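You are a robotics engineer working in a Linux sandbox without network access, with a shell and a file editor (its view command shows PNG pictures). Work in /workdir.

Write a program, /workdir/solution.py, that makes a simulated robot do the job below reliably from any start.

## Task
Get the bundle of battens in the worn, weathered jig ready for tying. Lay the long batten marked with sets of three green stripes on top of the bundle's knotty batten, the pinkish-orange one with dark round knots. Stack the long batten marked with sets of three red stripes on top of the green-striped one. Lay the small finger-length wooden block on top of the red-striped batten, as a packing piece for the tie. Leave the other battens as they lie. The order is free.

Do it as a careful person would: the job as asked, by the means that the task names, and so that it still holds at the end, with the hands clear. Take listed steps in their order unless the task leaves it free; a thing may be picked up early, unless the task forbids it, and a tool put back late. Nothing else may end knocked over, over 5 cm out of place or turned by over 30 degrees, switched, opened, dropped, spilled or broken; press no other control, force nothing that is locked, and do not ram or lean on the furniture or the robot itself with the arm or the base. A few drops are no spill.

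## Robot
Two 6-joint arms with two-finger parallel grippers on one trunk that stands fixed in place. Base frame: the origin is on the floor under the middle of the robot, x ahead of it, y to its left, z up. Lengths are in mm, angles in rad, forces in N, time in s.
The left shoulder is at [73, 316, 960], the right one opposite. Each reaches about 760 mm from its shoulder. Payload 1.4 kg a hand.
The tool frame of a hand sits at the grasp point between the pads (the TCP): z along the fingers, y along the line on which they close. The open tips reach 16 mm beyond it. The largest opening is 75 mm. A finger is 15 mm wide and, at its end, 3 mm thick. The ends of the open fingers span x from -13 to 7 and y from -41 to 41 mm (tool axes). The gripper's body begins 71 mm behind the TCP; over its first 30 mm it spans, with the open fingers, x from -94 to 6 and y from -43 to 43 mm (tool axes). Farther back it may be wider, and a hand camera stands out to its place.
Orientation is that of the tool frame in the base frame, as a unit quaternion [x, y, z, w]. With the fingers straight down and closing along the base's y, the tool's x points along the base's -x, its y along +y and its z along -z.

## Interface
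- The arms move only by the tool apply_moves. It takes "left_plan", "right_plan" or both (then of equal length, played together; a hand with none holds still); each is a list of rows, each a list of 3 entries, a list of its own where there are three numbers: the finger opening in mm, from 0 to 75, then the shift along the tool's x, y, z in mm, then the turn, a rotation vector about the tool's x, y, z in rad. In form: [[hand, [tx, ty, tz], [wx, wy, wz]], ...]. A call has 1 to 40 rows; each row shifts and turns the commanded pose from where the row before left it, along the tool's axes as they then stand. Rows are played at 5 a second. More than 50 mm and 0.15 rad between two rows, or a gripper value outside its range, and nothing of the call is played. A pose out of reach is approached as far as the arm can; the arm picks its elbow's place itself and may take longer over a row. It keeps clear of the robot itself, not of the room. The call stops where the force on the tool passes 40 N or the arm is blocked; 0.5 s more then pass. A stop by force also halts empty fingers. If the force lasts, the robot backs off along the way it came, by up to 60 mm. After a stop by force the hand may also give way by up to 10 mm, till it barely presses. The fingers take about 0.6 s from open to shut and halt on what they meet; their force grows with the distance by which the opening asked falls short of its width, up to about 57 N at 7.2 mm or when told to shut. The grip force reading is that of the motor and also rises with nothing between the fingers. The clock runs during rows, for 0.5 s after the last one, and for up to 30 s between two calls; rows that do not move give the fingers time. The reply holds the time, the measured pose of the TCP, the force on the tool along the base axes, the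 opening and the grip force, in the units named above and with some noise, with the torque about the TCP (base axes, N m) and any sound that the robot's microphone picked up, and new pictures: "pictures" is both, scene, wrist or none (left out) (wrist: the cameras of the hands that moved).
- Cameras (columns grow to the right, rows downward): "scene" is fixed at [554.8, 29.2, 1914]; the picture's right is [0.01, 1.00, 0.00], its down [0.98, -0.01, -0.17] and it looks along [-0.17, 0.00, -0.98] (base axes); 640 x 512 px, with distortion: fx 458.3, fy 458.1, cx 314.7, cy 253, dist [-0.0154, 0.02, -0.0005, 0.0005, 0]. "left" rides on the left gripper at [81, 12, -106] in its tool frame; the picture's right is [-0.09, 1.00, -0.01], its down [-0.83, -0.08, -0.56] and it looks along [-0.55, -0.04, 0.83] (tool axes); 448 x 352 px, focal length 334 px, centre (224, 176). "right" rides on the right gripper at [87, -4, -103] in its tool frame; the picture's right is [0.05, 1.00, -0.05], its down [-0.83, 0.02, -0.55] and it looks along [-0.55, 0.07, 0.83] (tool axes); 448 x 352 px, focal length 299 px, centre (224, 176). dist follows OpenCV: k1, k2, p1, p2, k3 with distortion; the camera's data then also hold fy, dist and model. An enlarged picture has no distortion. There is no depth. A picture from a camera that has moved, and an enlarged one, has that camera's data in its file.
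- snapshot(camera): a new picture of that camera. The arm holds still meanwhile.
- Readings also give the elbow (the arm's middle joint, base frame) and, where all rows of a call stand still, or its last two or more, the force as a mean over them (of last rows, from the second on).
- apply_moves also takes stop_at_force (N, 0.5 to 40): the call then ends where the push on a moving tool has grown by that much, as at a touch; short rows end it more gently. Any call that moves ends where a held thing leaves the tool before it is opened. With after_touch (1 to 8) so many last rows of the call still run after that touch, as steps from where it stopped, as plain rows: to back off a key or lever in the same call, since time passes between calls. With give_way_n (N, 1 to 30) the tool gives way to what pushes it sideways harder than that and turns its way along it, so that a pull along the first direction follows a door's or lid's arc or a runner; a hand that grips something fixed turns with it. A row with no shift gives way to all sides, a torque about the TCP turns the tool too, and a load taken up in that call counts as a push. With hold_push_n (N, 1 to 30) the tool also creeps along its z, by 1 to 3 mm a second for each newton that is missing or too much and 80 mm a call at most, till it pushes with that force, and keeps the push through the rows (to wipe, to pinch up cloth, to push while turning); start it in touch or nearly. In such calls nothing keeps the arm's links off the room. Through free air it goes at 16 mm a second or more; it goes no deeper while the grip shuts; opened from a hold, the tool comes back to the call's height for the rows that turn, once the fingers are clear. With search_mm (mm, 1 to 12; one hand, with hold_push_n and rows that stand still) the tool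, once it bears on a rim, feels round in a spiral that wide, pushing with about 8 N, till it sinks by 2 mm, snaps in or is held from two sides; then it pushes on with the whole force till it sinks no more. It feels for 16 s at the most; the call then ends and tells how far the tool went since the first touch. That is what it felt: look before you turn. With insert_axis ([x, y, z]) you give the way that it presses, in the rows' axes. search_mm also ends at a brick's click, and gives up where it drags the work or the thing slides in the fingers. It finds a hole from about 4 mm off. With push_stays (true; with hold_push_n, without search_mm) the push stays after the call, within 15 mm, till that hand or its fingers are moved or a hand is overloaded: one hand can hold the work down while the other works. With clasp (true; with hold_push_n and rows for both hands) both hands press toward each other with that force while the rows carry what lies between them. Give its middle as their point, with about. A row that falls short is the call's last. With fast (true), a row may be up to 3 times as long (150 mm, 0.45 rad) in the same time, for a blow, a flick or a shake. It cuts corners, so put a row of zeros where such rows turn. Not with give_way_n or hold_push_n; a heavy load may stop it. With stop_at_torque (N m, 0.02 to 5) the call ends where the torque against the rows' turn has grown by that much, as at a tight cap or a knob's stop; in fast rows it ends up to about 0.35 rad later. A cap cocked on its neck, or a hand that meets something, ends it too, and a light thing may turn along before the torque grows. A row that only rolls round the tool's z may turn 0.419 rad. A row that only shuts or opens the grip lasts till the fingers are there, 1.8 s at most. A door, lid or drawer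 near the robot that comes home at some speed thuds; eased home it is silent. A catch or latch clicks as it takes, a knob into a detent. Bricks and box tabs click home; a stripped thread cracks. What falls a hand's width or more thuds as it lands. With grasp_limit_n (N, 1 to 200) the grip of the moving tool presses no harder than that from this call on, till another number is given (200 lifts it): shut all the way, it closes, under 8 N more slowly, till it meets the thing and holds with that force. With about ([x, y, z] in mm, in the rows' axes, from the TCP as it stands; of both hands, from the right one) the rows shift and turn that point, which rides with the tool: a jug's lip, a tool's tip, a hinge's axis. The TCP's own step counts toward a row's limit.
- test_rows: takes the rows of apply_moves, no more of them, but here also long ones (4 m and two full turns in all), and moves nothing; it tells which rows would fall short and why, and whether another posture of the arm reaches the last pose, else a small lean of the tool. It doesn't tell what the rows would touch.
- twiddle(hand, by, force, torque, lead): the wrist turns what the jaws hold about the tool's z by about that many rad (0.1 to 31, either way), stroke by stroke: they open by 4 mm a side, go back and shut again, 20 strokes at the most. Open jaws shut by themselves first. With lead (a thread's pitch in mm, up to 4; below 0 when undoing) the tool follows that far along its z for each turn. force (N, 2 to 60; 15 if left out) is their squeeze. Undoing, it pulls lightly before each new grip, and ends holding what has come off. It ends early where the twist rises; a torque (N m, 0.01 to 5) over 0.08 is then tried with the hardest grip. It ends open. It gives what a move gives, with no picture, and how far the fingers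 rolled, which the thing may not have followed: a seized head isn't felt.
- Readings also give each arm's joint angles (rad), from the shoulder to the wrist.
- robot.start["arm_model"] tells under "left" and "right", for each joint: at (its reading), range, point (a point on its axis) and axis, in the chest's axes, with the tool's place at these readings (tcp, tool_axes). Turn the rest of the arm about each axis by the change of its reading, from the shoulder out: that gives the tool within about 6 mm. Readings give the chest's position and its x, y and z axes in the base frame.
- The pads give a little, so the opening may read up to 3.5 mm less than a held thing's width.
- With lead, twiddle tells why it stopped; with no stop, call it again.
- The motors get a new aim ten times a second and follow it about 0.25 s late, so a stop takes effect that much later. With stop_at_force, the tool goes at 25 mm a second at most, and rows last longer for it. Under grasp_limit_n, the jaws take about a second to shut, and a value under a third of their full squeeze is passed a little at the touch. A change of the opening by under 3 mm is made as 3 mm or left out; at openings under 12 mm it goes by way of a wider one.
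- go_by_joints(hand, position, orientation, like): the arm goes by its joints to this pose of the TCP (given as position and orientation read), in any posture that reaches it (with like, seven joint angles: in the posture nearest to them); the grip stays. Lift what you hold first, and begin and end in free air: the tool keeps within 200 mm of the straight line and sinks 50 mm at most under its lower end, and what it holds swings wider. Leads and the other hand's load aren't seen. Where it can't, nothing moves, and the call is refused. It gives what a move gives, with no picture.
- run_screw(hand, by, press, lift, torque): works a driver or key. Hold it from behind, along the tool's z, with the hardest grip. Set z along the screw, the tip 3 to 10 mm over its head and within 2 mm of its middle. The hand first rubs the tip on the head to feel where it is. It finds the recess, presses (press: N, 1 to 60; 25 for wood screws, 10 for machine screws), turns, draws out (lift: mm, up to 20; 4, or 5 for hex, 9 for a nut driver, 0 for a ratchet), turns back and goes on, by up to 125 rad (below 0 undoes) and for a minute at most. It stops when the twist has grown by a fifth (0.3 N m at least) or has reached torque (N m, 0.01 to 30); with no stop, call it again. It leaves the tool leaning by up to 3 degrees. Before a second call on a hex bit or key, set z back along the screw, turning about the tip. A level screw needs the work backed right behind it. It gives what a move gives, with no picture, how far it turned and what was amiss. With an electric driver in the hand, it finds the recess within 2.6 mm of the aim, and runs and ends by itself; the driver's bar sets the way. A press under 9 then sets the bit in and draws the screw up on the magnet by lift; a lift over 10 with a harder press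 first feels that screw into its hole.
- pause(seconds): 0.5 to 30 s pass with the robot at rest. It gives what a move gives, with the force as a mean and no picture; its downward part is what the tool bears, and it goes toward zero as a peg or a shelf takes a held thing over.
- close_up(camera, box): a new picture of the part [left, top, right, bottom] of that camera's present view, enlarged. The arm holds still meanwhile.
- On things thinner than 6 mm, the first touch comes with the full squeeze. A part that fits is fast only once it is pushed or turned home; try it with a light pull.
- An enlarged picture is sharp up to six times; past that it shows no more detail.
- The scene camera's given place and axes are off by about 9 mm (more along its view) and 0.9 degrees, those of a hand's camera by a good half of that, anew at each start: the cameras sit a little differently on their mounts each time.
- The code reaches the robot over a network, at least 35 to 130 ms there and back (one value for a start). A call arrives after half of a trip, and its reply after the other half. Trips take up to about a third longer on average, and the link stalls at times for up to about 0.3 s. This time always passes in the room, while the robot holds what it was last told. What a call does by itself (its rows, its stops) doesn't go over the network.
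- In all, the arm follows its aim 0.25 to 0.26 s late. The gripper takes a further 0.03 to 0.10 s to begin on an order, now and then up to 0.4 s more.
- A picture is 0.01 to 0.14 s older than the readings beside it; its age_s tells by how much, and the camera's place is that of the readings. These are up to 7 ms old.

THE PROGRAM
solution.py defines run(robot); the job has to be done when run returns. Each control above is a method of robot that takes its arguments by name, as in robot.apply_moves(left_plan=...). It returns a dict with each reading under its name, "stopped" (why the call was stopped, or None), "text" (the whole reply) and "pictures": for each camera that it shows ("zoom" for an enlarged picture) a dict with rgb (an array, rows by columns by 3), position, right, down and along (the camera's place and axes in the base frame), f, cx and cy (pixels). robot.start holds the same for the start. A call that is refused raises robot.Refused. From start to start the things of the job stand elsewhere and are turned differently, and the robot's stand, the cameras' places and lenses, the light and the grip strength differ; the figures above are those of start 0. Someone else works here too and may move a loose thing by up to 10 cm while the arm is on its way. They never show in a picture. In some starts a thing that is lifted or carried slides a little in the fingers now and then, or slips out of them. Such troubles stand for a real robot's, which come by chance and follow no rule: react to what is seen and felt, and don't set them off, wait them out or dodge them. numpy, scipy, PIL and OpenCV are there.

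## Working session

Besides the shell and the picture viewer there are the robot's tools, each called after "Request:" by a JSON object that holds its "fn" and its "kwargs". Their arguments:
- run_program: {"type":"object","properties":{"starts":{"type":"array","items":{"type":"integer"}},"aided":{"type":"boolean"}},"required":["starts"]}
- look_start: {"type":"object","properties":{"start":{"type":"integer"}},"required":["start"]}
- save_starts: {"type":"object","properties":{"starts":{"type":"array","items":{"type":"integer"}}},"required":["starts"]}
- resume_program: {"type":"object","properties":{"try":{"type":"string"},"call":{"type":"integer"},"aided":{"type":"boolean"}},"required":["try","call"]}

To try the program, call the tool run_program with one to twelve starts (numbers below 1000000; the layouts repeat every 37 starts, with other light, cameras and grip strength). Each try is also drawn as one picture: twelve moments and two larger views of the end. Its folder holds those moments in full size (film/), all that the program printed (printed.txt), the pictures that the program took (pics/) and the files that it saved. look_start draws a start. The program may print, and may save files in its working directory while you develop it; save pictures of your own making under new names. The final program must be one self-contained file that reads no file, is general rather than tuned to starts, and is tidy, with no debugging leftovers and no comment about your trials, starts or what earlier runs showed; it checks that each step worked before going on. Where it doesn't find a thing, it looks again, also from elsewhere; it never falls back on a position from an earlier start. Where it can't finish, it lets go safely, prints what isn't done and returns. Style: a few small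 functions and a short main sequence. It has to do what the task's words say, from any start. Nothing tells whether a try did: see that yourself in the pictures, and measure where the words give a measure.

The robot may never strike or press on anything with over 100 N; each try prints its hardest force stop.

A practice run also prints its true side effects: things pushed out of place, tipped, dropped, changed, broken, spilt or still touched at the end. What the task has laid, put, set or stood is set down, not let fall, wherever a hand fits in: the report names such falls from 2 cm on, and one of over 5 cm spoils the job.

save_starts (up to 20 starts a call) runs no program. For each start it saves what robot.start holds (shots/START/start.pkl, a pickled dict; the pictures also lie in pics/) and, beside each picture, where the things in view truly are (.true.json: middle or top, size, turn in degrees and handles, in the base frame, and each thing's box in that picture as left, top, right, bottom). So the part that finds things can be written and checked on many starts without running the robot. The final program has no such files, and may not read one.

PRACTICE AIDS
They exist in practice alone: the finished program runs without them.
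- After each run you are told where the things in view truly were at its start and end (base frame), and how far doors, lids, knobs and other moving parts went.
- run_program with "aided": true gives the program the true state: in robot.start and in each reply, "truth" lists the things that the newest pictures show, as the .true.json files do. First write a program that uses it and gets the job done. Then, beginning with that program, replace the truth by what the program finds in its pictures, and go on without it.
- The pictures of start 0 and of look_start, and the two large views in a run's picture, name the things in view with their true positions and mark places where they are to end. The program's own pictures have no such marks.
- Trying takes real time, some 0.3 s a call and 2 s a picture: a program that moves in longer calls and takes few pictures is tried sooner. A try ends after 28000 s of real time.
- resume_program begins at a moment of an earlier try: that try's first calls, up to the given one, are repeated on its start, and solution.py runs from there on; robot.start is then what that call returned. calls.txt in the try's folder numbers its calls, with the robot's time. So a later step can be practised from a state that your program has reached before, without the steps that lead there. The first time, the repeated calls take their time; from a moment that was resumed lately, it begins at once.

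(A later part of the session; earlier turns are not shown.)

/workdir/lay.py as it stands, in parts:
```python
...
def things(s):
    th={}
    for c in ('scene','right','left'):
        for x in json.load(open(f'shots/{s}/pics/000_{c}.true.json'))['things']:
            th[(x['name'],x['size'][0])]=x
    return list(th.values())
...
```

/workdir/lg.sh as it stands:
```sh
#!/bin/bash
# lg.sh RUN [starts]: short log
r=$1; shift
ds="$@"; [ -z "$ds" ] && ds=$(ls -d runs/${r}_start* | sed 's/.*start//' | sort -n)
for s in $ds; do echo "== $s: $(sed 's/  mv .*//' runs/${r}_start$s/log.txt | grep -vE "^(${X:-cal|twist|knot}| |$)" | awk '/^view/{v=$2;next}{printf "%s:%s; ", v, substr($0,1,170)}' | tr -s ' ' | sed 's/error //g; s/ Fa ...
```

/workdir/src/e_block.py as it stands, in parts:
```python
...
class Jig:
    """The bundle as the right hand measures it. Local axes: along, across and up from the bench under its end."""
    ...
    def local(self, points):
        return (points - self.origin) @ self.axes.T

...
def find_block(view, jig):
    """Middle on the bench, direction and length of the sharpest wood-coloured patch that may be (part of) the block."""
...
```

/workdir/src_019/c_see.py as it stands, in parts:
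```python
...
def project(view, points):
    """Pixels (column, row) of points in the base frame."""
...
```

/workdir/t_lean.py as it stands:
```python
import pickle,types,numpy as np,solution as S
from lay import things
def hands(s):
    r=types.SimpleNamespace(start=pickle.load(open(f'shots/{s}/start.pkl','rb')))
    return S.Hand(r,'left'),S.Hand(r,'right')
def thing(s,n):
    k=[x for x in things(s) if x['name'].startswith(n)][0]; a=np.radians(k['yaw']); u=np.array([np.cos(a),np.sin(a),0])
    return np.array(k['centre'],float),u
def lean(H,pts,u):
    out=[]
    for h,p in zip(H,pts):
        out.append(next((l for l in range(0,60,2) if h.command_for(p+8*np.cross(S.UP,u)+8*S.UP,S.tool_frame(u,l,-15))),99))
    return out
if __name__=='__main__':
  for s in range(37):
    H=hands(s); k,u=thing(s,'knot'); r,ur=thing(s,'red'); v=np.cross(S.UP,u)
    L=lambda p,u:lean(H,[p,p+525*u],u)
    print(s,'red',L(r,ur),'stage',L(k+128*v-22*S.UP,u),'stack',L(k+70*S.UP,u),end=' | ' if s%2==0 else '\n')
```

```bash
cd /workdir && X='cal|knot|gaps|error|gap' N=1500 ./lg.sh 022 40 68; X='cal|twist|knot|gaps|way75|error|gap|way58' N=300 ./lg.sh 022 37 38 41 44 45 47 48 49 50
```

```text
== 40: 21:twist [ 2.3 -0.1 -0.8 0.3 -1.9 3.9] 1.9 0.7; 37:twist lean [-1.2 0.1 -0.3]; 37:lay_batten: a place is out of reach; 49:lay_batten: a hand is held up; 55:lay_batten: a hand is held up; 61:lay_batten: a hand is held up; 67:twist lean [ 0.1 0.7 -0.6]; 67:lay_batten: a place is out of reach; 74:lay_batten: the right hand does not see the red stripes; 81:lay_batten: the right hand does not see the red stripes; 81:Not done: red-striped batten on the green one; block on top; 
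== 68: 21:twist [ 1.8 -0.4 2.7 0.1 -0.3 -1. ] 1.9 0.8; 37:twist lean [-1.5 0.7 0.1]; 47:twist lean [ 0.1 -0.2 -0.3]; 49:twist lean [-1.5 1.1 -0. ]; 54:lay_block: a place to look from was not found; 57:lay_block: a place to look from was not found; 60:lay_block: a place to look from was not found; 63:lay_block: a place to look from was not found; 66:lay_block: a place to look from was not found; 69:lay_block: a place to look from was not found; 69:Not done: block on top; 
== 37: 50:block [ 32.2 155.6] 122.0 81; 51:relook [-0.2 -0.1 -0. ] 80.70887756347656; 
== 38: 52:block [214.3 131.9] 119.0 80; 53:relook [ 1.5 -2.6 -0. ] 81.48467254638672; 
== 41: 50:block [210. 102.] 63.0 78; 51:relook [ 0.1 -1.7 -0. ] 77.8779525756836; 
== 44: 50:block [266.4 57.8] 48.0 79; 51:relook [-0.2 -4.1 -0. ] 78.67061614990234; 
== 45: 50:block [61.8 45.3] 98.0 79; 51:block [63.5 44.8] 97.0 80; 52:relook [ 0.9 2.2 -0. ] 75.51900482177734; 
== 47: 50:block [300. 21.5] 135.0 80; 51:relook [-2.1 -4.8 -0. ] 82.73149108886719; 
== 48: 50:block [153.8 -15.8] 62.0 82; 51:relook [-2.5 -1. -0. ] 81.840087890625; 
== 49: 50:block [84.8 68.7] 89.0 77; 51:block [82.5 66. ] 90.0 80; 52:relook [-0.5 0.1 -0. ] 79.0; 
== 50: 47:resync right [-6.8 5.2 -5.3]; 50:block [179. -10.8] 177.0 81; 51:relook [-2.1 -3.9 -0. ] 81.31971740722656; 
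```

```bash
cd /workdir && awk '/^view 3[67]/{p=1} p' runs/022_start40/log.txt | awk '/^view 50/{exit} {print}' | sed 's/ r\[[^]]*\]//g; s/  mv //; s/\([a-z_]*<[a-z_]*\)<[a-z_]*/\1/' | tr -s ' ' | cut -c1-190 | grep -v ^view; python - <<'E'
from t_lean import *
for s in range(37):
    k,u=thing(s,'knot'); r,ur=thing(s,'red'); 
    if k[0]>495 or (k+525*u)[0]>480 or r[0]>660: print(s,k.round(),(k+525*u).round(),r.round(),(r+525*ur).round())
E
```

```text
error green [64.5 73.9] [-0.5 -0.5]
reach<take_batten | l [601. 356. 911.] e[ 1.4 -1. 4.8] t[0. 0. 0.] ln-12 g48.0 | r [ 582. -170. 908.] e[-0.2 -1.3 4.2] t[0. 0. 0.] ln-12 g48.0
shift<settle | l [601. 356. 911.] e[-0.3 -0.7 -2.5] t[-1. 1. -3.] ln-12 g48.0 | r [ 582. -170. 908.] e[1.4 0.2 3.2] t[ 0. 1. -3.] ln-12 g48.0
shift<settle | l [601. 356. 911.] e[-0.1 0.6 -4.3] t[-1. 1. -2.] ln-12 g48.0 | r [ 582. -170. 908.] e[-1.4 -0.5 -1.7] t[-1. 1. -5.] ln-12 g48.0
shift<settle | l [601. 356. 911.] e[-0.2 0.8 0.3] t[-1. 1. 1.] ln-12 g48.0 | r [ 582. -170. 908.] e[-0.7 0.4 -1.6] t[ 0. 1. -4.] ln-12 g48.0
reach<take_batten | l [607. 363. 883.] e[ 0.3 -0.7 9.5] t[-1. 1. 1.] ln-12 g48.0 | r [ 588. -163. 880.] e[-0.2 -0.5 4.3] t[ 0. 1. -4.] ln-12 g48.0
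shift<settle | l [607. 363. 883.] e[ 1. -0.6 1.2] t[-1. 1. -5.] ln-12 g48.0 | r [ 588. -163. 880.] e[0.7 0.4 1.4] t[ 0. 1. -7.] ln-12 g48.0
shift<grip | l [607. 363. 883.] e[ 3.3 -0.1 6.9] t[-1. 1. -5.] ln-12 g31.8 | r [ 588. -163. 880.] e[-0.1 0.4 4.3] t[ 0. 1. -7.] ln-12 g31.8
gaps [31.8, 31.8] False
reach<carry_batten | l [610. 363. 908.] e[ 0. -1.2 -11.1] t[0. 0. 0.] ln-16 g31.8 | r [ 588. -163. 902.] e[ -3.8 -1. -11. ] t[0. 0. 0.] ln-16 g31.8
shift<settle | l [610. 363. 908.] e[ 0.3 -0.8 -6.7] t[-0. 1. 8.] ln-16 g31.8 | r [ 588. -163. 902.] e[-3.7 -0.6 -6.2] t[3. 1. 8.] ln-16 g31.8
shift<settle | l [610. 363. 908.] e[ 1. -0.2 -1.2] t[-0. 1. 12.] ln-16 g31.8 | r [ 588. -163. 902.] e[-1.3 -0.2 0.3] t[ 5. 1. 12.] ln-16 g31.8
reach<carry_batten | l [542. 364. 902.] e[ 3.8 -1.1 3.4] t[-0. 1. 12.] ln-2 g31.8 | r [ 513. -161. 898.] e[ 3.7 -0.9 5.6] t[ 5. 1. 12.] ln-2 g31.8
shift<settle | l [542. 364. 902.] e[0.2 0.8 6.2] t[-3. 2. 10.] ln-2 g31.8 | r [ 513. -161. 898.] e[0.4 0.1 4.4] t[3. 2. 8.] ln-2 g31.8
shift<settle | l [542. 364. 902.] e[-0.7 0.8 3.2] t[-3. 2. 6.] ln-2 g31.8 | r [ 513. -161. 898.] e[-0.9 0.1 2.5] t[2. 2. 5.] ln-2 g31.8
reach<carry_batten | l [542. 364. 891.] e[ 0.7 1.3 11. ] t[-3. 2. 6.] ln0 g31.8 | r [ 513. -161. 887.] e[0.5 1.3 9.7] t[2. 2. 5.] ln0 g31.8
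shift<settle | l [542. 364. 891.] e[-1.3 0.8 2.8] t[-4. 1. -2.] ln0 g31.8 | r [ 513. -161. 887.] e[-1. 1. 2.3] t[ 2. 1. -2.] ln0 g31.8
shift<settle | l [542. 364. 891.] e[-1.1 0.6 2.8] t[-3. 0. -4.] ln0 g31.8 | r [ 513. -161. 887.] e[-0.9 0.8 2.3] t[ 3. 0. -3.] ln0 g31.8
shift<settle | l [542. 364. 891.] e[-1.4 0.5 0.4] t[-2. -0. -6.] ln0 g31.8 | r [ 513. -161. 887.] e[-0.8 0.2 0.4] t[ 3. -1. -5.] ln0 g31.8
shift<settle | l [542. 364. 891.] e[-1.1 0.2 -0. ] t[-1. -1. -6.] ln0 g31.8 | r [ 513. -161. 887.] e[-0.6 -0.1 0.3] t[ 4. -1. -5.] ln0 g31.8
shift<settle | l [542. 364. 891.] e[-0.3 0.3 0.2] t[-0. -1. -6.] ln0 g31.8 | r [ 513. -161. 887.] e[-0.6 -0.1 0.3] t[ 4. -1. -6.] ln0 g31.8
twist lean [-1.2 0.1 -0.3]
shift<set_down | l [542. 364. 884.] e[1.2 0.9 2.6] t[-0. -1. -6.] ln0 g31.8 | r [ 513. -161. 880.] e[1. 0.6 1.2] t[ 4. -1. -6.] ln0 g31.8
shift<set_down | l [542. 364. 884.] e[0.9 1.9 3.3] t[-0. -1. -6.] ln0 g45.8 | r [ 513. -161. 880.] e[ 1.1 0.6 -2.3] t[ 4. -1. -6.] ln0 g45.8
shift<carry_batten | l [541. 355. 917.] e[ 1.9 11. -30.4] t[0. 0. 0.] ln0 g45.8 | r [ 513. -170. 914.] e[ 2. 9.7 -36. ] t[0. 0. 0.] ln0 g45.8
lay_batten: a place is out of reach
rise<park | l [541. 356. 915.] e[11.6 1.9 3.8] t[0. 0. 0.] ln0 g45.8
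rise<park | r [ 513. -177. 940.] e[-3.5 1.7 -4.6] t[0. 0. 0.] ln0 g45.8
stand_by<park | l [330. 350. 995.] e[ 2.3 -0.1 -0.8] t[0. 0. 0.] ln0 g45.8 | r [ 330. -350. 995.] e[ 2.1 3.3 -1.2] t[0. 0. 0.] ln0 g45.8
stand_by<park | l [170. 520. 995.] e[-0.6 -0.5 2.3] t[0. 0. 0.] ln0 g45.8 | r [ 170. -520. 995.] e[-3.5 5.4 -0.5] t[0. 0. 0.] ln0 g45.8
stand_by<search_batten | l [330. 350. 995.] e[-0.6 -0.6 0.2] t[0. 0. 0.] ln0 g45.8 | r [ 330. -350. 995.] e[-1.9 2.3 1.4] t[0. 0. 0.] ln0 g45.8
reach<hover | l [533. 249. 997.] e[-0.1 0.9 3.2] t[0. 0. 0.] ln-14 g74.8 | r [ 498. -278. 997.] e[-4.3 -0.3 2.2] t[0. 0. 0.] ln-14 g74.8
reach<hover | l [538. 320. 942.] e[-0.7 0.2 3.9] t[0. 0. 0.] ln-6 g74.8 | r [ 508. -203. 940.] e[ 0.8 -0. 3.3] t[0. 0. 0.] ln-6 g74.8
error green [-0.6 -1.6] [-1.1 0.9]
rise<park | l [535. 312. 970.] e[0.5 3.8 4.4] t[0. 0. 0.] ln-6 g74.8
rise<park | r [ 501. -217. 992.] e[0.6 3. 3.1] t[0. 0. 0.] ln-6 g74.8
stand_by<park | l [330. 350. 995.] e[ 3. 1.5 -0.6] t[0. 0. 0.] ln0 g74.8 | r [ 330. -350. 995.] e[ 1.7 3.2 -0.5] t[0. 0. 0.] ln0 g74.8
stand_by<park | l [170. 520. 995.] e[-0.3 -0.2 0.7] t[0. 0. 0.] ln0 g74.8 | r [ 170. -520. 995.] e[-1.9 2.5 2.2] t[0. 0. 0.] ln0 g74.8
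stand_by<search_batten | l [330. 350. 995.] e[-0.3 0.8 0.3] t[0. 0. 0.] ln0 g74.8 | r [ 330. -350. 995.] e[-4.3 3.7 1.5] t[0. 0. 0.] ln0 g74.8
reach<hover | l [666. 250. 953.] e[-1. 1.2 4.7] t[0. 0. 0.] ln-32 g74.8 | r [ 634. -278. 953.] e[-2.2 -2.8 3.9] t[0. 0. 0.] ln-32 g74.8
reach<hover | l [676. 320. 898.] e[-3. 1.7 4.6] t[0. 0. 0.] ln-28 g74.8 | r [ 644. -202. 895.] e[-3.3 1.5 4. ] t[0. 0. 0.] ln-28 g74.8
error red [137.8 134.2] [-65.8 -68.2]
reach<take_batten | l [666. 361. 868.] e[-0.3 -0.6 -1. ] t[0. 0. 0.] ln-26 g50.8 | r [ 634. -164. 864.] e[ 1.4 -0.7 8.7] t[0. 0. 0.] ln-26 g50.8
shift<settle | l [666. 361. 868.] e[-0.2 -0. -0.6] t[0. 0. 1.] ln-26 g50.8 | r [ 634. -164. 864.] e[ 2.4 -0.4 5.2] t[-1. 1. -6.] ln-26 g50.8
shift<settle | l [666. 361. 868.] e[ 0.7 -0.2 -1.1] t[0. 0. 1.] ln-26 g50.8 | r [ 634. -164. 864.] e[3.5 0. 3.8] t[ -3. 1. -10.] ln-26 g50.8
shift<settle | l [666. 361. 868.] e[ 0.8 -0.1 -1.1] t[-0. 1. 2.] ln-26 g50.8 | r [ 634. -164. 864.] e[4.3 0.1 2.9] t[ -5. 1. -12.] ln-26 g50.8
shift<settle | l [666. 361. 868.] e[-0.5 -0.7 2.6] t[-1. 1. 3.] ln-26 g50.8 | r [ 634. -164. 864.] e[6.5 0.5 2.2] t[ -8. 1. -14.] ln-26 g50.6
shift<settle | l [666. 361. 868.] e[-0.5 -0.4 2.1] t[-0. 1. 1.] ln-26 g50.8 | r [ 634. -164. 864.] e[6.5 0.5 2.4] t[-10. 0. -15.] ln-26 g50.6
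reach<take_batten | l [683. 369. 836.] e[ 4.1 -0.7 16.1] t[-0. 1. 1.] ln-26 g50.8 | r [ 650. -156. 832.] e[ 6.2 -3.3 22.7] t[-10. 0. -15.] ln-26 g50.6
shift<settle | l [683. 369. 836.] e[ 5.3 -0.6 14.6] t[ -3. 2. -10.] ln-26 g50.6 | r [ 650. -156. 832.] e[ 8.6 -1.7 21.3] t[-10. 3. -15.] ln-26 g50.6
shift<settle | l [683. 369. 836.] e[ 5.9 -0.1 14.2] t[ -7. 2. -15.] ln-26 g50.4 | r [ 650. -156. 832.] e[ 9. -1.4 21.1] t[-10. 4. -15.] ln-26 g50.6
shift<settle | l [683. 369. 836.] e[ 6.1 0.2 14.8] t[-10. 2. -15.] ln-26 g50.4 | r [ 650. -156. 832.] e[ 9.8 -0.1 20.4] t[-10. 5. -15.] ln-26 g50.6
shift<settle | l [683. 369. 836.] e[ 6.1 0.2 14.8] t[-10. 2. -15.] ln-26 g50.4 | r [ 650. -156. 832.] e[ 9.8 -0.1 20.4] t[-10. 5. -15.] ln-26 g50.6
shift<settle | l [683. 369. 836.] e[ 6.3 -0.3 15. ] t[-10. 2. -15.] ln-26 g50.4 | r [ 650. -156. 832.] e[ 9.8 -0.1 20.4] t[-10. 5. -15.] ln-26 g50.6
lay_batten: a hand is held up
rise<park | l [639. 349. 912.] e[ 3.2 1.3 -5. ] t[0. 0. 0.] ln-26 g50.8
rise<park | l [639. 349. 982.] e[ 1.7 -0.9 4.6] t[0. 0. 0.] ln-26 g50.8
rise<park | r [ 605. -177. 907.] e[ 3.3 1.9 -3.1] t[0. 0. 0.] ln-26 g50.8
rise<park | r [ 605. -177. 987.] e[-0.8 0.3 2.5] t[0. 0. 0.] ln-26 g50.8
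stand_by<park | l [330. 350. 995.] e[ 4.6 -2.5 -0.3] t[0. 0. 0.] ln0 g50.8 | r [ 330. -350. 995.] e[ 2.5 1.3 -1.1] t[0. 0. 0.] ln0 g50.8
stand_by<park | l [170. 520. 995.] e[-0.4 0.7 0.9] t[0. 0. 0.] ln0 g50.8 | r [ 170. -520. 995.] e[-2.9 4.3 -3.3] t[0. 0. 0.] ln0 g50.8
35 [495. 362. 860.] [ 431. -159.  860.] [697. 378. 838.] [ 597. -137.  838.]
```

```bash
cd /workdir && python - <<'E'
from t_lean import *
print(' '.join(f"{s}:{thing(s,'knot')[0][:2].round()}" for s in range(37)))
E
ls shots | tr '\n' ' '
```

```text
0:[484. 351.] 1:[350. 426.] 2:[471. 386.] 3:[447. 344.] 4:[442. 403.] 5:[428. 379.] 6:[462. 338.] 7:[423. 465.] 8:[494. 401.] 9:[416. 429.] 10:[424. 433.] 11:[428. 410.] 12:[459. 360.] 13:[399. 365.] 14:[436. 446.] 15:[462. 405.] 16:[391. 423.] 17:[449. 433.] 18:[471. 404.] 19:[363. 442.] 20:[409. 439.] 21:[457. 444.] 22:[482. 370.] 23:[407. 439.] 24:[413. 385.] 25:[420. 354.] 26:[410. 412.] 27:[419. 429.] 28:[420. 407.] 29:[434. 347.] 30:[415. 395.] 31:[404. 434.] 32:[352. 473.] 33:[439. 393.] 34:[446. 404.] 35:[495. 362.] 36:[421. 450.]
0 1 10 11 12 13 14 15 16 17 18 19 2 20 21 22 23 24 25 26 27 28 29 3 30 31 32 33 34 35 36 37 38 4 5 6 7 8 9 
```

View /workdir/runs/022_start40/film.png

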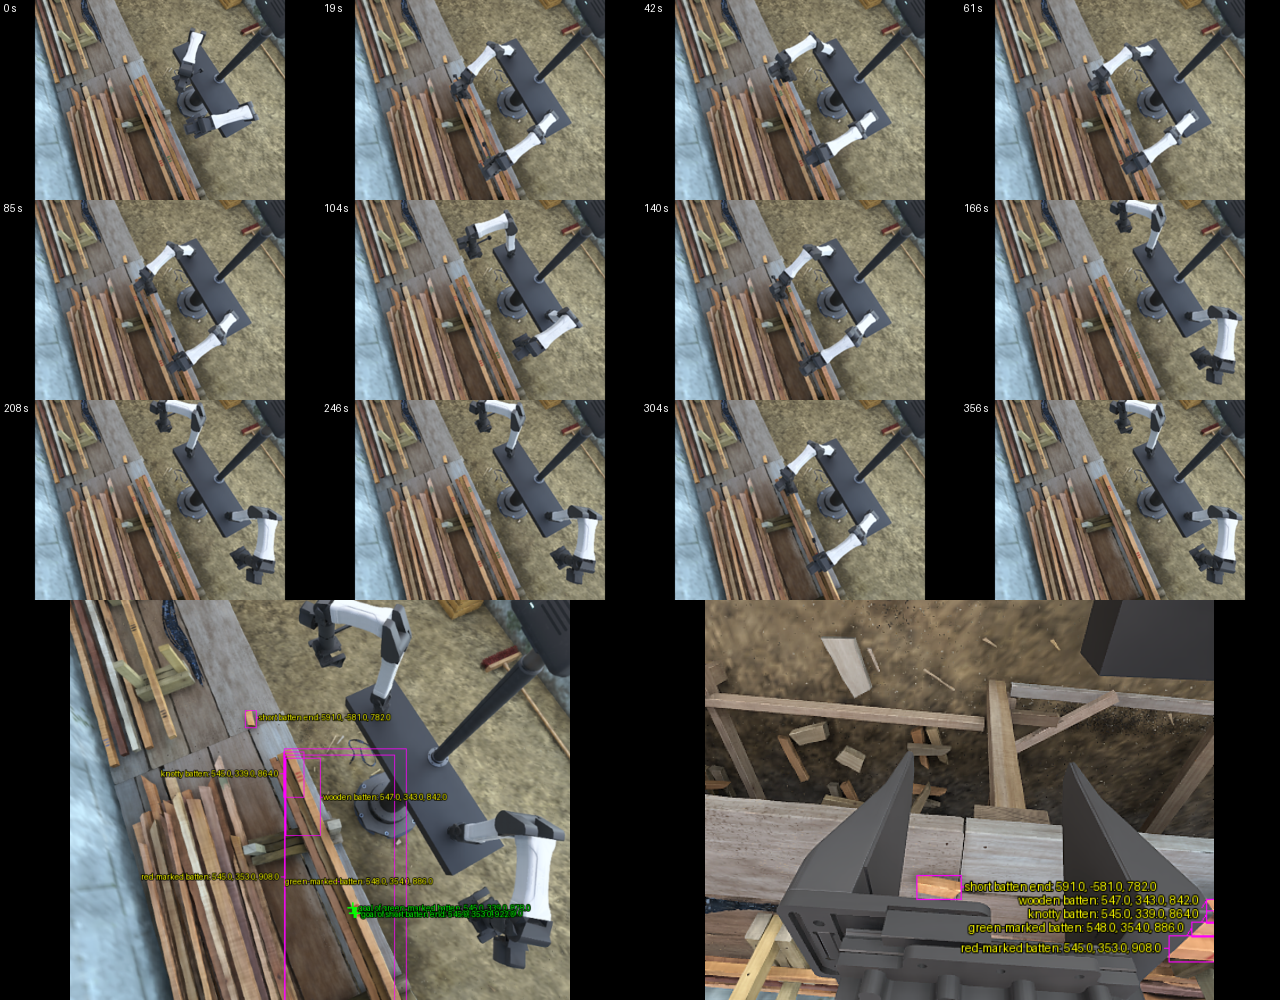

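Request:
{"fn": "save_starts", "kwargs": {"starts": [39,40,42,43,46,51,52,53,54,55,56,57,58,59,60,61,62,63,64,65]}}

```text
start 39: the simulator could not run this start; take another
shots/40: start.pkl, pics/000_scene.true.json, pics/000_right.true.json, pics/000_left.true.json
shots/42: start.pkl, pics/000_scene.true.json, pics/000_right.true.json, pics/000_left.true.json
shots/43: start.pkl, pics/000_scene.true.json, pics/000_right.true.json, pics/000_left.true.json
shots/46: start.pkl, pics/000_scene.true.json, pics/000_right.true.json, pics/000_left.true.json
shots/51: start.pkl, pics/000_scene.true.json, pics/000_right.true.json, pics/000_left.true.json
shots/52: start.pkl, pics/000_scene.true.json, pics/000_right.true.json, pics/000_left.true.json
shots/53: start.pkl, pics/000_scene.true.json, pics/000_right.true.json, pics/000_left.true.json
start 54: the simulator could not run this start; take another
shots/55: start.pkl, pics/000_scene.true.json, pics/000_right.true.json, pics/000_left.true.json
shots/56: start.pkl, pics/000_scene.true.json, pics/000_right.true.json, pics/000_left.true.json
shots/57: start.pkl, pics/000_scene.true.json, pics/000_right.true.json, pics/000_left.true.json
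shots/58: start.pkl, pics/000_scene.true.json, pics/000_right.true.json, pics/000_left.true.json
shots/59: start.pkl, pics/000_scene.true.json, pics/000_right.true.json, pics/000_left.true.json
shots/60: start.pkl, pics/000_scene.true.json, pics/000_right.true.json, pics/000_left.true.json
shots/61: start.pkl, pics/000_scene.true.json, pics/000_right.true.json, pics/000_left.true.json
shots/62: start.pkl, pics/000_scene.true.json, pics/000_right.true.json, pics/000_left.true.json
shots/63: start.pkl, pics/000_scene.true.json, pics/000_right.true.json, pics/000_left.true.json
shots/64: start.pkl, pics/000_scene.true.json, pics/000_right.true.json, pics/000_left.true.json
shots/65: start.pkl, pics/000_scene.true.json, pics/000_right.true.json, pics/000_left.true.json
```

Request:
{"fn": "save_starts", "kwargs": {"starts": [66,67,69,70,71,72,73,74,75,76,77,78,79,80,81,82,83,84,85,91]}}

```text
shots/66: start.pkl, pics/000_scene.true.json, pics/000_right.true.json, pics/000_left.true.json
shots/67: start.pkl, pics/000_scene.true.json, pics/000_right.true.json, pics/000_left.true.json
shots/69: start.pkl, pics/000_scene.true.json, pics/000_right.true.json, pics/000_left.true.json
shots/70: start.pkl, pics/000_scene.true.json, pics/000_right.true.json, pics/000_left.true.json
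shots/71: start.pkl, pics/000_scene.true.json, pics/000_right.true.json, pics/000_left.true.json
shots/72: start.pkl, pics/000_scene.true.json, pics/000_right.true.json, pics/000_left.true.json
shots/73: start.pkl, pics/000_scene.true.json, pics/000_right.true.json, pics/000_left.true.json
shots/74: start.pkl, pics/000_scene.true.json, pics/000_right.true.json, pics/000_left.true.json
shots/75: start.pkl, pics/000_scene.true.json, pics/000_right.true.json, pics/000_left.true.json
shots/76: start.pkl, pics/000_scene.true.json, pics/000_right.true.json, pics/000_left.true.json
shots/77: start.pkl, pics/000_scene.true.json, pics/000_right.true.json, pics/000_left.true.json
shots/78: start.pkl, pics/000_scene.true.json, pics/000_right.true.json, pics/000_left.true.json
shots/79: start.pkl, pics/000_scene.true.json, pics/000_right.true.json, pics/000_left.true.json
shots/80: start.pkl, pics/000_scene.true.json, pics/000_right.true.json, pics/000_left.true.json
shots/81: start.pkl, pics/000_scene.true.json, pics/000_right.true.json, pics/000_left.true.json
shots/82: start.pkl, pics/000_scene.true.json, pics/000_right.true.json, pics/000_left.true.json
shots/83: start.pkl, pics/000_scene.true.json, pics/000_right.true.json, pics/000_left.true.json
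shots/84: start.pkl, pics/000_scene.true.json, pics/000_right.true.json, pics/000_left.true.json
shots/85: start.pkl, pics/000_scene.true.json, pics/000_right.true.json, pics/000_left.true.json
shots/91: start.pkl, pics/000_scene.true.json, pics/000_right.true.json, pics/000_left.true.json
```

```bash
cd /workdir && cat > st.py <<'E'
from t_lean import *
import os
o=[]
for s in sorted(map(int,os.listdir('shots'))):
    if s<37: continue
    d=(thing(s,'knot')[0]-thing(s%37,'knot')[0])[:2]; H=hands(s)
    o.append(f"{s}:{d.round() if abs(d).max()>2 else ''}")
print(' '.join(o))
for s in (2,3,40,17,76,77,91):
    if os.path.exists(f'shots/{s}'): print(s,[h.tip.round() for h in hands(s)],thing(s,'knot')[0])
E
python st.py
```

```text
Traceback (most recent call last):
  File "/workdir/st.py", line 6, in <module>
    d=(thing(s,'knot')[0]-thing(s%37,'knot')[0])[:2]; H=hands(s)
       ~~~~~^^^^^^^^^^
  File "/workdir/t_lean.py", line 7, in thing
    k=[x for x in things(s) if x['name'].startswith(n)][0]; a=np.radians(k['yaw']); u=np.array([np.cos(a),np.sin(a),0])
                  ~~~~~~^^^
  File "/workdir/lay.py", line 6, in things
    th[(x['name'],x['size'][0])]=x
                  ~^^^^^^^^
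KeyError: 'size'
```

```bash
cd /workdir && cat lay.py | head -9; sed -i "s/th\[(x\['name'\],x\['size'\]\[0\])\]=x/'size' in x and th.update({(x['name'],x['size'][0]):x})/" lay.py; python st.py; grep -L '"size"' shots/*/pics/*true.json | head -3;  python - <<'E'
import json,glob
n=set()
for f in glob.glob('/workdir/shots/*/pics/*true.json'):
    j=json.load(open(f)); j=j['things'] if isinstance(j,dict) else j
    for x in j:
        if 'size' not in x: n.add(f.split('/')[3]+str(x)[:150])
print(sorted(n)[:6],len(n))
E
```

```text
import json,numpy as np,cv2
def things(s):
    th={}
    for c in ('scene','right','left'):
        for x in json.load(open(f'shots/{s}/pics/000_{c}.true.json'))['things']:
            th[(x['name'],x['size'][0])]=x
    return list(th.values())
if __name__=='__main__':
  W=240;H=300
37: 38: 40:[100.  -5.] 42:[50.  0.] 43: 46: 51: 52: 53: 55: 56: 57: 58: 59: 60: 61: 62: 63:[239. -82.] 64: 65: 66: 67: 69: 70:[ -31. -851.] 71:[-50.  -1.] 72: 73: 74: 75: 76: 77: 78: 79:[50.  0.] 80: 81: 82: 83: 84: 85: 91:
2 [array([272., 284., 994.]), array([ 396., -297.,  868.])] [471. 386. 855.]
3 [array([ 205.,  519., 1003.]), array([ 306., -302.,  868.])] [447. 344. 864.]
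40 [array([ 317.,  236., 1004.]), array([ 269.,  -49., 1003.])] [547. 339. 864.]
17 [array([ 254.,  300., 1002.]), array([ 397., -303.,  869.])] [449. 433. 864.]
76 [array([263., 293., 996.]), array([ 396., -297.,  868.])] [471. 386. 857.]
77 [array([ 202.,  518., 1006.]), array([ 306., -303.,  868.])] [447. 344. 867.]
91 [array([267., 380., 997.]), array([ 397., -303.,  869.])] [449. 433. 858.]
["70{'name': 'raffia tie', 'centre': [429.0, 396.0, 682.0], 'corners': [[504.0, 408.0, 762.0], [504.0, 408.0, 769.0], [302.0, 375.0, 701.0], [302.0, 375.0", "70{'name': 'raffia tie', 'centre': [432.0, 395.0, 682.0], 'corners': [[504.0, 403.0, 765.0], [504.0, 403.0, 758.0], [303.0, 381.0, 696.0], [303.0, 381.0", "70{'name': 'raffia tie', 'centre': [436.0, 368.0, 687.0], 'corners': [[505.0, 381.0, 760.0], [505.0, 381.0, 767.0], [301.0, 342.0, 646.0], [301.0, 342.0", "70{'name': 'raffia tie', 'centre': [437.0, 342.0, 680.0], 'corners': [[505.0, 359.0, 768.0], [504.0, 360.0, 593.0], [299.0, 308.0, 642.0], [299.0, 308.0", "70{'name': 'raffia tie', 'centre': [437.0, 350.0, 680.0], 'corners': [[505.0, 364.0, 764.0], [505.0, 364.0, 757.0], [303.0, 323.0, 642.0], [304.0, 322.0", "70{'name': 'raffia tie', 'centre': [437.0, 359.0, 676.0], 'corners': [[505.0, 369.0, 765.0], [505.0, 370.0, 751.0], [306.0, 339.0, 633.0], [306.0, 339.0"] 7
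```

Request:
{"fn": "look_start", "kwargs": {"start": 70}}

```text
time_s: 0.0
left_position: [305.8, 299.3, 1026.5]
left_orientation: [0.003, 1.0, -0.003, 0.001]
left_ft_force: [-0.3, -0.2, 0.2]
left_moment: [0.01, -0.02, 0.0]
left_opening: 74.9
left_grip_force: 0.0
left_joint angles: [0.0, 0.079, 0.0, 1.557, 1.503, 1.566, -0.005]
left_elbow: [101.0, 299.9, 1222.9]
right_position: [158.7, -537.2, 1026.2]
right_orientation: [0.001, 1.0, -0.005, -0.001]
right_ft_force: [-0.6, -0.4, 0.8]
right_moment: [-0.01, -0.01, -0.01]
right_opening: 74.9
right_grip_force: 0.1
right_joint angles: [-1.026, 0.023, 0.0, 1.62, 1.491, 1.58, -1.025]
right_elbow: [74.0, -322.1, 1224.0]
chest position: [-0.0, -0.1, 960.1]
chest axes: [[1.0, 0.0004, 0.0], [-0.0004, 1.0, 0.0], [0.0, 0.0, 1.0]]
pictures: runs/025_start70/pics/000_scene.png, runs/025_start70/pics/000_right.png, runs/025_start70/pics/000_left.png
```

Request:
{"fn": "look_start", "kwargs": {"start": 63}}

```text
time_s: 0.0
left_position: [336.6, 260.3, 1015.9]
left_orientation: [0.0, 1.0, 0.004, 0.003]
left_ft_force: [0.5, 0.1, -0.4]
left_moment: [0.0, 0.0, 0.01]
left_opening: 75.0
left_grip_force: 0.0
left_joint angles: [0.127, 0.202, 0.0, 1.459, 1.478, 1.58, 0.127]
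left_elbow: [132.0, 291.0, 1218.9]
right_position: [397.4, -303.3, 884.3]
right_orientation: [0.0, 1.0, -0.004, 0.002]
right_ft_force: [-0.4, -0.1, 0.4]
right_moment: [0.0, -0.02, 0.01]
right_opening: 75.0
right_grip_force: 0.0
right_joint angles: [-0.005, 0.466, 0.0, 1.63, 1.042, 1.578, -0.005]
right_elbow: [199.0, -301.1, 1195.9]
chest position: [-0.2, 0.0, 960.0]
chest axes: [[1.0, 0.0, 0.0], [0.0, 1.0, 0.0], [0.0, 0.0, 1.0]]
pictures: runs/026_start63/pics/000_scene.png, runs/026_start63/pics/000_right.png, runs/026_start63/pics/000_left.png
```

```bash
cd /workdir && python - <<'E'
from t_lean import *
import cv2,glob
for s in (26,63,33,70):
    print(s,[(n,thing(s,n)[0].round().tolist(),round(np.degrees(np.arctan2(*thing(s,n)[1][1::-1])))) for n in ('knot','green','red','short') if any(x['name'].startswith(n) for x in things(s))])
ims=[cv2.imread(sorted(glob.glob(f'runs/02[34]_start{s}/pics/000_scene.png'))[0]) for s in (70,63)]+[cv2.imread(f'shots/{s}/pics/000_scene.png') for s in (70,)]
cv2.imwrite('pics/o.png',np.hstack(ims))
E
```

```text
26 [('knot', [410.0, 412.0, 857.0], -84), ('green', [476.0, 432.0, 879.0], -83), ('red', [537.0, 431.0, 835.0], -83), ('short', [711.0, -272.0, 775.0], 10)]
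63 [('knot', [649.0, 330.0, 860.0], -129), ('green', [711.0, 297.0, 882.0], -128), ('red', [752.0, 254.0, 838.0], -128), ('short', [379.0, -367.0, 778.0], -35)]
33 [('knot', [439.0, 393.0, 868.0], -89), ('green', [507.0, 407.0, 890.0], -89), ('red', [608.0, 403.0, 846.0], -87), ('short', [491.0, -417.0, 786.0], 121)]
70 [('knot', [408.0, -458.0, 872.0], -89), ('green', [476.0, -443.0, 894.0], -89), ('red', [576.0, -447.0, 850.0], -87), ('short', [459.0, -1268.0, 790.0], 121)]Traceback (most recent call last):
  File "<stdin>", line 5, in <module>
IndexError: list index out of range
```

View /workdir/pics/o.png

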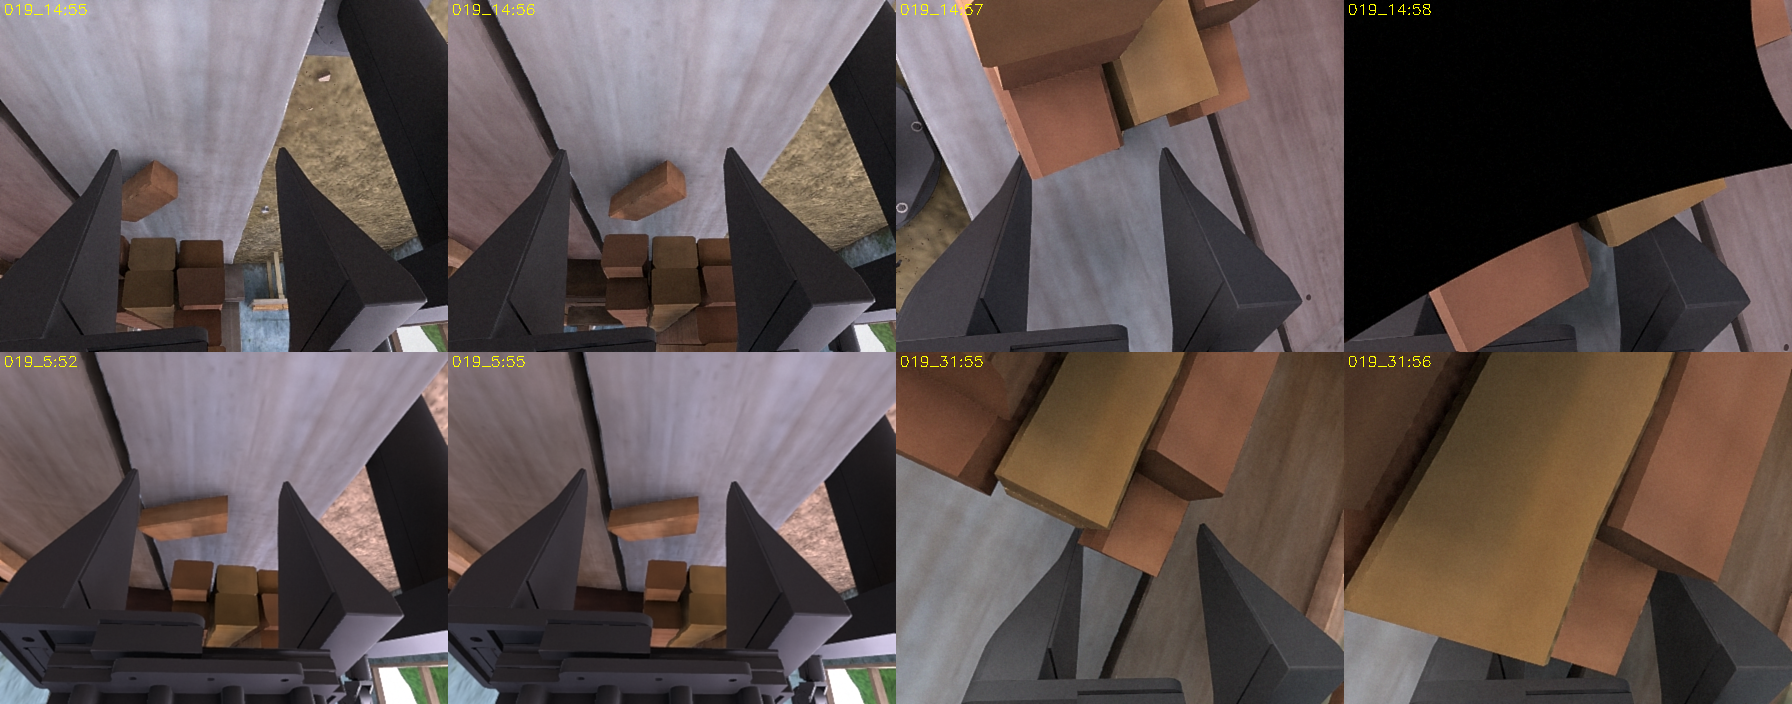

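Request:
{"fn": "save_starts", "kwargs": {"starts": [86,87,88,89,90,92,93,94,95,96,97,98,99,100,101,102,103,104,105,106]}}

```text
shots/86: start.pkl, pics/000_scene.true.json, pics/000_right.true.json, pics/000_left.true.json
shots/87: start.pkl, pics/000_scene.true.json, pics/000_right.true.json, pics/000_left.true.json
shots/88: start.pkl, pics/000_scene.true.json, pics/000_right.true.json, pics/000_left.true.json
shots/89: start.pkl, pics/000_scene.true.json, pics/000_right.true.json, pics/000_left.true.json
shots/90: start.pkl, pics/000_scene.true.json, pics/000_right.true.json, pics/000_left.true.json
shots/92: start.pkl, pics/000_scene.true.json, pics/000_right.true.json, pics/000_left.true.json
shots/93: start.pkl, pics/000_scene.true.json, pics/000_right.true.json, pics/000_left.true.json
shots/94: start.pkl, pics/000_scene.true.json, pics/000_right.true.json, pics/000_left.true.json
shots/95: start.pkl, pics/000_scene.true.json, pics/000_right.true.json, pics/000_left.true.json
shots/96: start.pkl, pics/000_scene.true.json, pics/000_right.true.json, pics/000_left.true.json
shots/97: start.pkl, pics/000_scene.true.json, pics/000_right.true.json, pics/000_left.true.json
shots/98: start.pkl, pics/000_scene.true.json, pics/000_right.true.json, pics/000_left.true.json
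shots/99: start.pkl, pics/000_scene.true.json, pics/000_right.true.json, pics/000_left.true.json
shots/100: start.pkl, pics/000_scene.true.json, pics/000_right.true.json, pics/000_left.true.json
shots/101: start.pkl, pics/000_scene.true.json, pics/000_right.true.json, pics/000_left.true.json
shots/102: start.pkl, pics/000_scene.true.json, pics/000_right.true.json, pics/000_left.true.json
shots/103: start.pkl, pics/000_scene.true.json, pics/000_right.true.json, pics/000_left.true.json
shots/104: start.pkl, pics/000_scene.true.json, pics/000_right.true.json, pics/000_left.true.json
shots/105: start.pkl, pics/000_scene.true.json, pics/000_right.true.json, pics/000_left.true.json
shots/106: start.pkl, pics/000_scene.true.json, pics/000_right.true.json, pics/000_left.true.json
```

Request:
{"fn": "save_starts", "kwargs": {"starts": [107,108,109,110,111,112,113,114,115,116,117,118,119,120,121,122,123,124,125,126]}}

```text
shots/107: start.pkl, pics/000_scene.true.json, pics/000_right.true.json, pics/000_left.true.json
shots/108: start.pkl, pics/000_scene.true.json, pics/000_right.true.json, pics/000_left.true.json
shots/109: start.pkl, pics/000_scene.true.json, pics/000_right.true.json, pics/000_left.true.json
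shots/110: start.pkl, pics/000_scene.true.json, pics/000_right.true.json, pics/000_left.true.json
shots/111: start.pkl, pics/000_scene.true.json, pics/000_right.true.json, pics/000_left.true.json
shots/112: start.pkl, pics/000_scene.true.json, pics/000_right.true.json, pics/000_left.true.json
shots/113: start.pkl, pics/000_scene.true.json, pics/000_right.true.json, pics/000_left.true.json
shots/114: start.pkl, pics/000_scene.true.json, pics/000_right.true.json, pics/000_left.true.json
shots/115: start.pkl, pics/000_scene.true.json, pics/000_right.true.json, pics/000_left.true.json
shots/116: start.pkl, pics/000_scene.true.json, pics/000_right.true.json, pics/000_left.true.json
shots/117: start.pkl, pics/000_scene.true.json, pics/000_right.true.json, pics/000_left.true.json
shots/118: start.pkl, pics/000_scene.true.json, pics/000_right.true.json, pics/000_left.true.json
shots/119: start.pkl, pics/000_scene.true.json, pics/000_right.true.json, pics/000_left.true.json
shots/120: start.pkl, pics/000_scene.true.json, pics/000_right.true.json, pics/000_left.true.json
shots/121: start.pkl, pics/000_scene.true.json, pics/000_right.true.json, pics/000_left.true.json
shots/122: start.pkl, pics/000_scene.true.json, pics/000_right.true.json, pics/000_left.true.json
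shots/123: start.pkl, pics/000_scene.true.json, pics/000_right.true.json, pics/000_left.true.json
shots/124: start.pkl, pics/000_scene.true.json, pics/000_right.true.json, pics/000_left.true.json
shots/125: start.pkl, pics/000_scene.true.json, pics/000_right.true.json, pics/000_left.true.json
shots/126: start.pkl, pics/000_scene.true.json, pics/000_right.true.json, pics/000_left.true.json
```

Request:
{"fn": "save_starts", "kwargs": {"starts": [127,128,129,130,131,132,133,134,135,136,137,138,139,140,141,142,143,144,145,146]}}

```text
shots/127: start.pkl, pics/000_scene.true.json, pics/000_right.true.json, pics/000_left.true.json
shots/128: start.pkl, pics/000_scene.true.json, pics/000_right.true.json, pics/000_left.true.json
shots/129: start.pkl, pics/000_scene.true.json, pics/000_right.true.json, pics/000_left.true.json
shots/130: start.pkl, pics/000_scene.true.json, pics/000_right.true.json, pics/000_left.true.json
shots/131: start.pkl, pics/000_scene.true.json, pics/000_right.true.json, pics/000_left.true.json
shots/132: start.pkl, pics/000_scene.true.json, pics/000_right.true.json, pics/000_left.true.json
shots/133: start.pkl, pics/000_scene.true.json, pics/000_right.true.json, pics/000_left.true.json
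shots/134: start.pkl, pics/000_scene.true.json, pics/000_right.true.json, pics/000_left.true.json
shots/135: start.pkl, pics/000_scene.true.json, pics/000_right.true.json, pics/000_left.true.json
shots/136: start.pkl, pics/000_scene.true.json, pics/000_right.true.json, pics/000_left.true.json
shots/137: start.pkl, pics/000_scene.true.json, pics/000_right.true.json, pics/000_left.true.json
shots/138: start.pkl, pics/000_scene.true.json, pics/000_right.true.json, pics/000_left.true.json
shots/139: start.pkl, pics/000_scene.true.json, pics/000_right.true.json, pics/000_left.true.json
shots/140: start.pkl, pics/000_scene.true.json, pics/000_right.true.json, pics/000_left.true.json
shots/141: start.pkl, pics/000_scene.true.json, pics/000_right.true.json, pics/000_left.true.json
shots/142: start.pkl, pics/000_scene.true.json, pics/000_right.true.json, pics/000_left.true.json
shots/143: start.pkl, pics/000_scene.true.json, pics/000_right.true.json, pics/000_left.true.json
shots/144: start.pkl, pics/000_scene.true.json, pics/000_right.true.json, pics/000_left.true.json
shots/145: start.pkl, pics/000_scene.true.json, pics/000_right.true.json, pics/000_left.true.json
shots/146: start.pkl, pics/000_scene.true.json, pics/000_right.true.json, pics/000_left.true.json
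```

Request:
{"fn": "save_starts", "kwargs": {"starts": [150,151,153,165,174,181,182,187,188,202,211,218,219,225,248,255,262,285,292,299]}}

```text
shots/150: start.pkl, pics/000_scene.true.json, pics/000_right.true.json, pics/000_left.true.json
shots/151: start.pkl, pics/000_scene.true.json, pics/000_right.true.json, pics/000_left.true.json
shots/153: start.pkl, pics/000_scene.true.json, pics/000_right.true.json, pics/000_left.true.json
shots/165: start.pkl, pics/000_scene.true.json, pics/000_right.true.json, pics/000_left.true.json
shots/174: start.pkl, pics/000_scene.true.json, pics/000_right.true.json, pics/000_left.true.json
shots/181: start.pkl, pics/000_scene.true.json, pics/000_right.true.json, pics/000_left.true.json
shots/182: start.pkl, pics/000_scene.true.json, pics/000_right.true.json, pics/000_left.true.json
shots/187: start.pkl, pics/000_scene.true.json, pics/000_right.true.json, pics/000_left.true.json
shots/188: start.pkl, pics/000_scene.true.json, pics/000_right.true.json, pics/000_left.true.json
shots/202: start.pkl, pics/000_scene.true.json, pics/000_right.true.json, pics/000_left.true.json
start 211: the simulator could not run this start; take another
shots/218: start.pkl, pics/000_scene.true.json, pics/000_right.true.json, pics/000_left.true.json
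shots/219: start.pkl, pics/000_scene.true.json, pics/000_right.true.json, pics/000_left.true.json
shots/225: start.pkl, pics/000_scene.true.json, pics/000_right.true.json, pics/000_left.true.json
start 248: the simulator could not run this start; take another
shots/255: start.pkl, pics/000_scene.true.json, pics/000_right.true.json, pics/000_left.true.json
shots/262: start.pkl, pics/000_scene.true.json, pics/000_right.true.json, pics/000_left.true.json
shots/285: start.pkl, pics/000_scene.true.json, pics/000_right.true.json, pics/000_left.true.json
shots/292: start.pkl, pics/000_scene.true.json, pics/000_right.true.json, pics/000_left.true.json
shots/299: start.pkl, pics/000_scene.true.json, pics/000_right.true.json, pics/000_left.true.json
```

```bash
cd /workdir && python st.py | head -1
```

```text
37: 38: 40:[100.  -5.] 42:[50.  0.] 43: 46: 51: 52: 53: 55: 56: 57: 58: 59: 60: 61: 62: 63:[239. -82.] 64: 65: 66: 67: 69: 70:[ -31. -851.] 71:[-50.  -1.] 72: 73: 74: 75: 76: 77: 78: 79:[50.  0.] 80: 81: 82: 83: 84: 85: 86: 87: 88: 89: 90: 91: 92: 93: 94: 95: 96: 97: 98: 99: 100:[239. -82.] 101: 102: 103:[50. -2.] 104: 105: 106: 107: 108: 109: 110: 111: 112: 113: 114: 115: 116:[50.  0.] 117: 118: 119: 120: 121: 122: 123: 124: 125: 126: 127: 128: 129: 130: 131: 132: 133: 134: 135: 136: 137:[239. -82.] 138: 139: 140: 141: 142: 143: 144: 145:[-50.  -1.] 146: 150: 151:[50. -2.] 153:[50.  0.] 165: 174: 181: 182: 187: 188: 202: 218: 219: 225:[50. -2.] 255: 262:[100.  -4.] 285:[-50.  -6.] 292: 299:
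```

```bash
cd /workdir && grep -E "^knotty" runs/022_start68/log.txt | tail -1; cat > tb8.py <<'E'
import pickle,sys,re,numpy as np,solution as S,cv2
r,i=sys.argv[1],int(sys.argv[2]); d=f'runs/{r.replace("_","_start")}'
V=pickle.load(open(d+'/views.pkl','rb'))
k=np.array(re.findall(r'-?[\d.]+',[l for l in open(d+'/log.txt') if l.startswith('knotty')][-1]),float).reshape(2,3)
jig=S.Jig(k)
i=next(j for j in range(i,len(V)) if V[j]['side']=='scene')
ims=[]
for j in range(i,i+3):
    f=S.find_block(V[j],jig); print(j,V[j]['side'],f and (jig.local(f[0]),f[2]))
    im=V[j]['rgb'][...,::-1].copy()
    if f: cv2.circle(im,tuple(S.project(V[j],f[0]).astype(int).tolist()),14,(0,255,0),1)
    ims.append(cv2.resize(im,(448,352)))
cv2.imwrite('pics/o.png',np.hstack(ims))
E
python tb8.py 022_68 52
```

```text
knotty [398.8 457.  874.3 446.4 -76.  872.3]
53 scene None
54 right (array([-177.2,  231.2,    0. ]), 62.289634704589844)
55 right None
```

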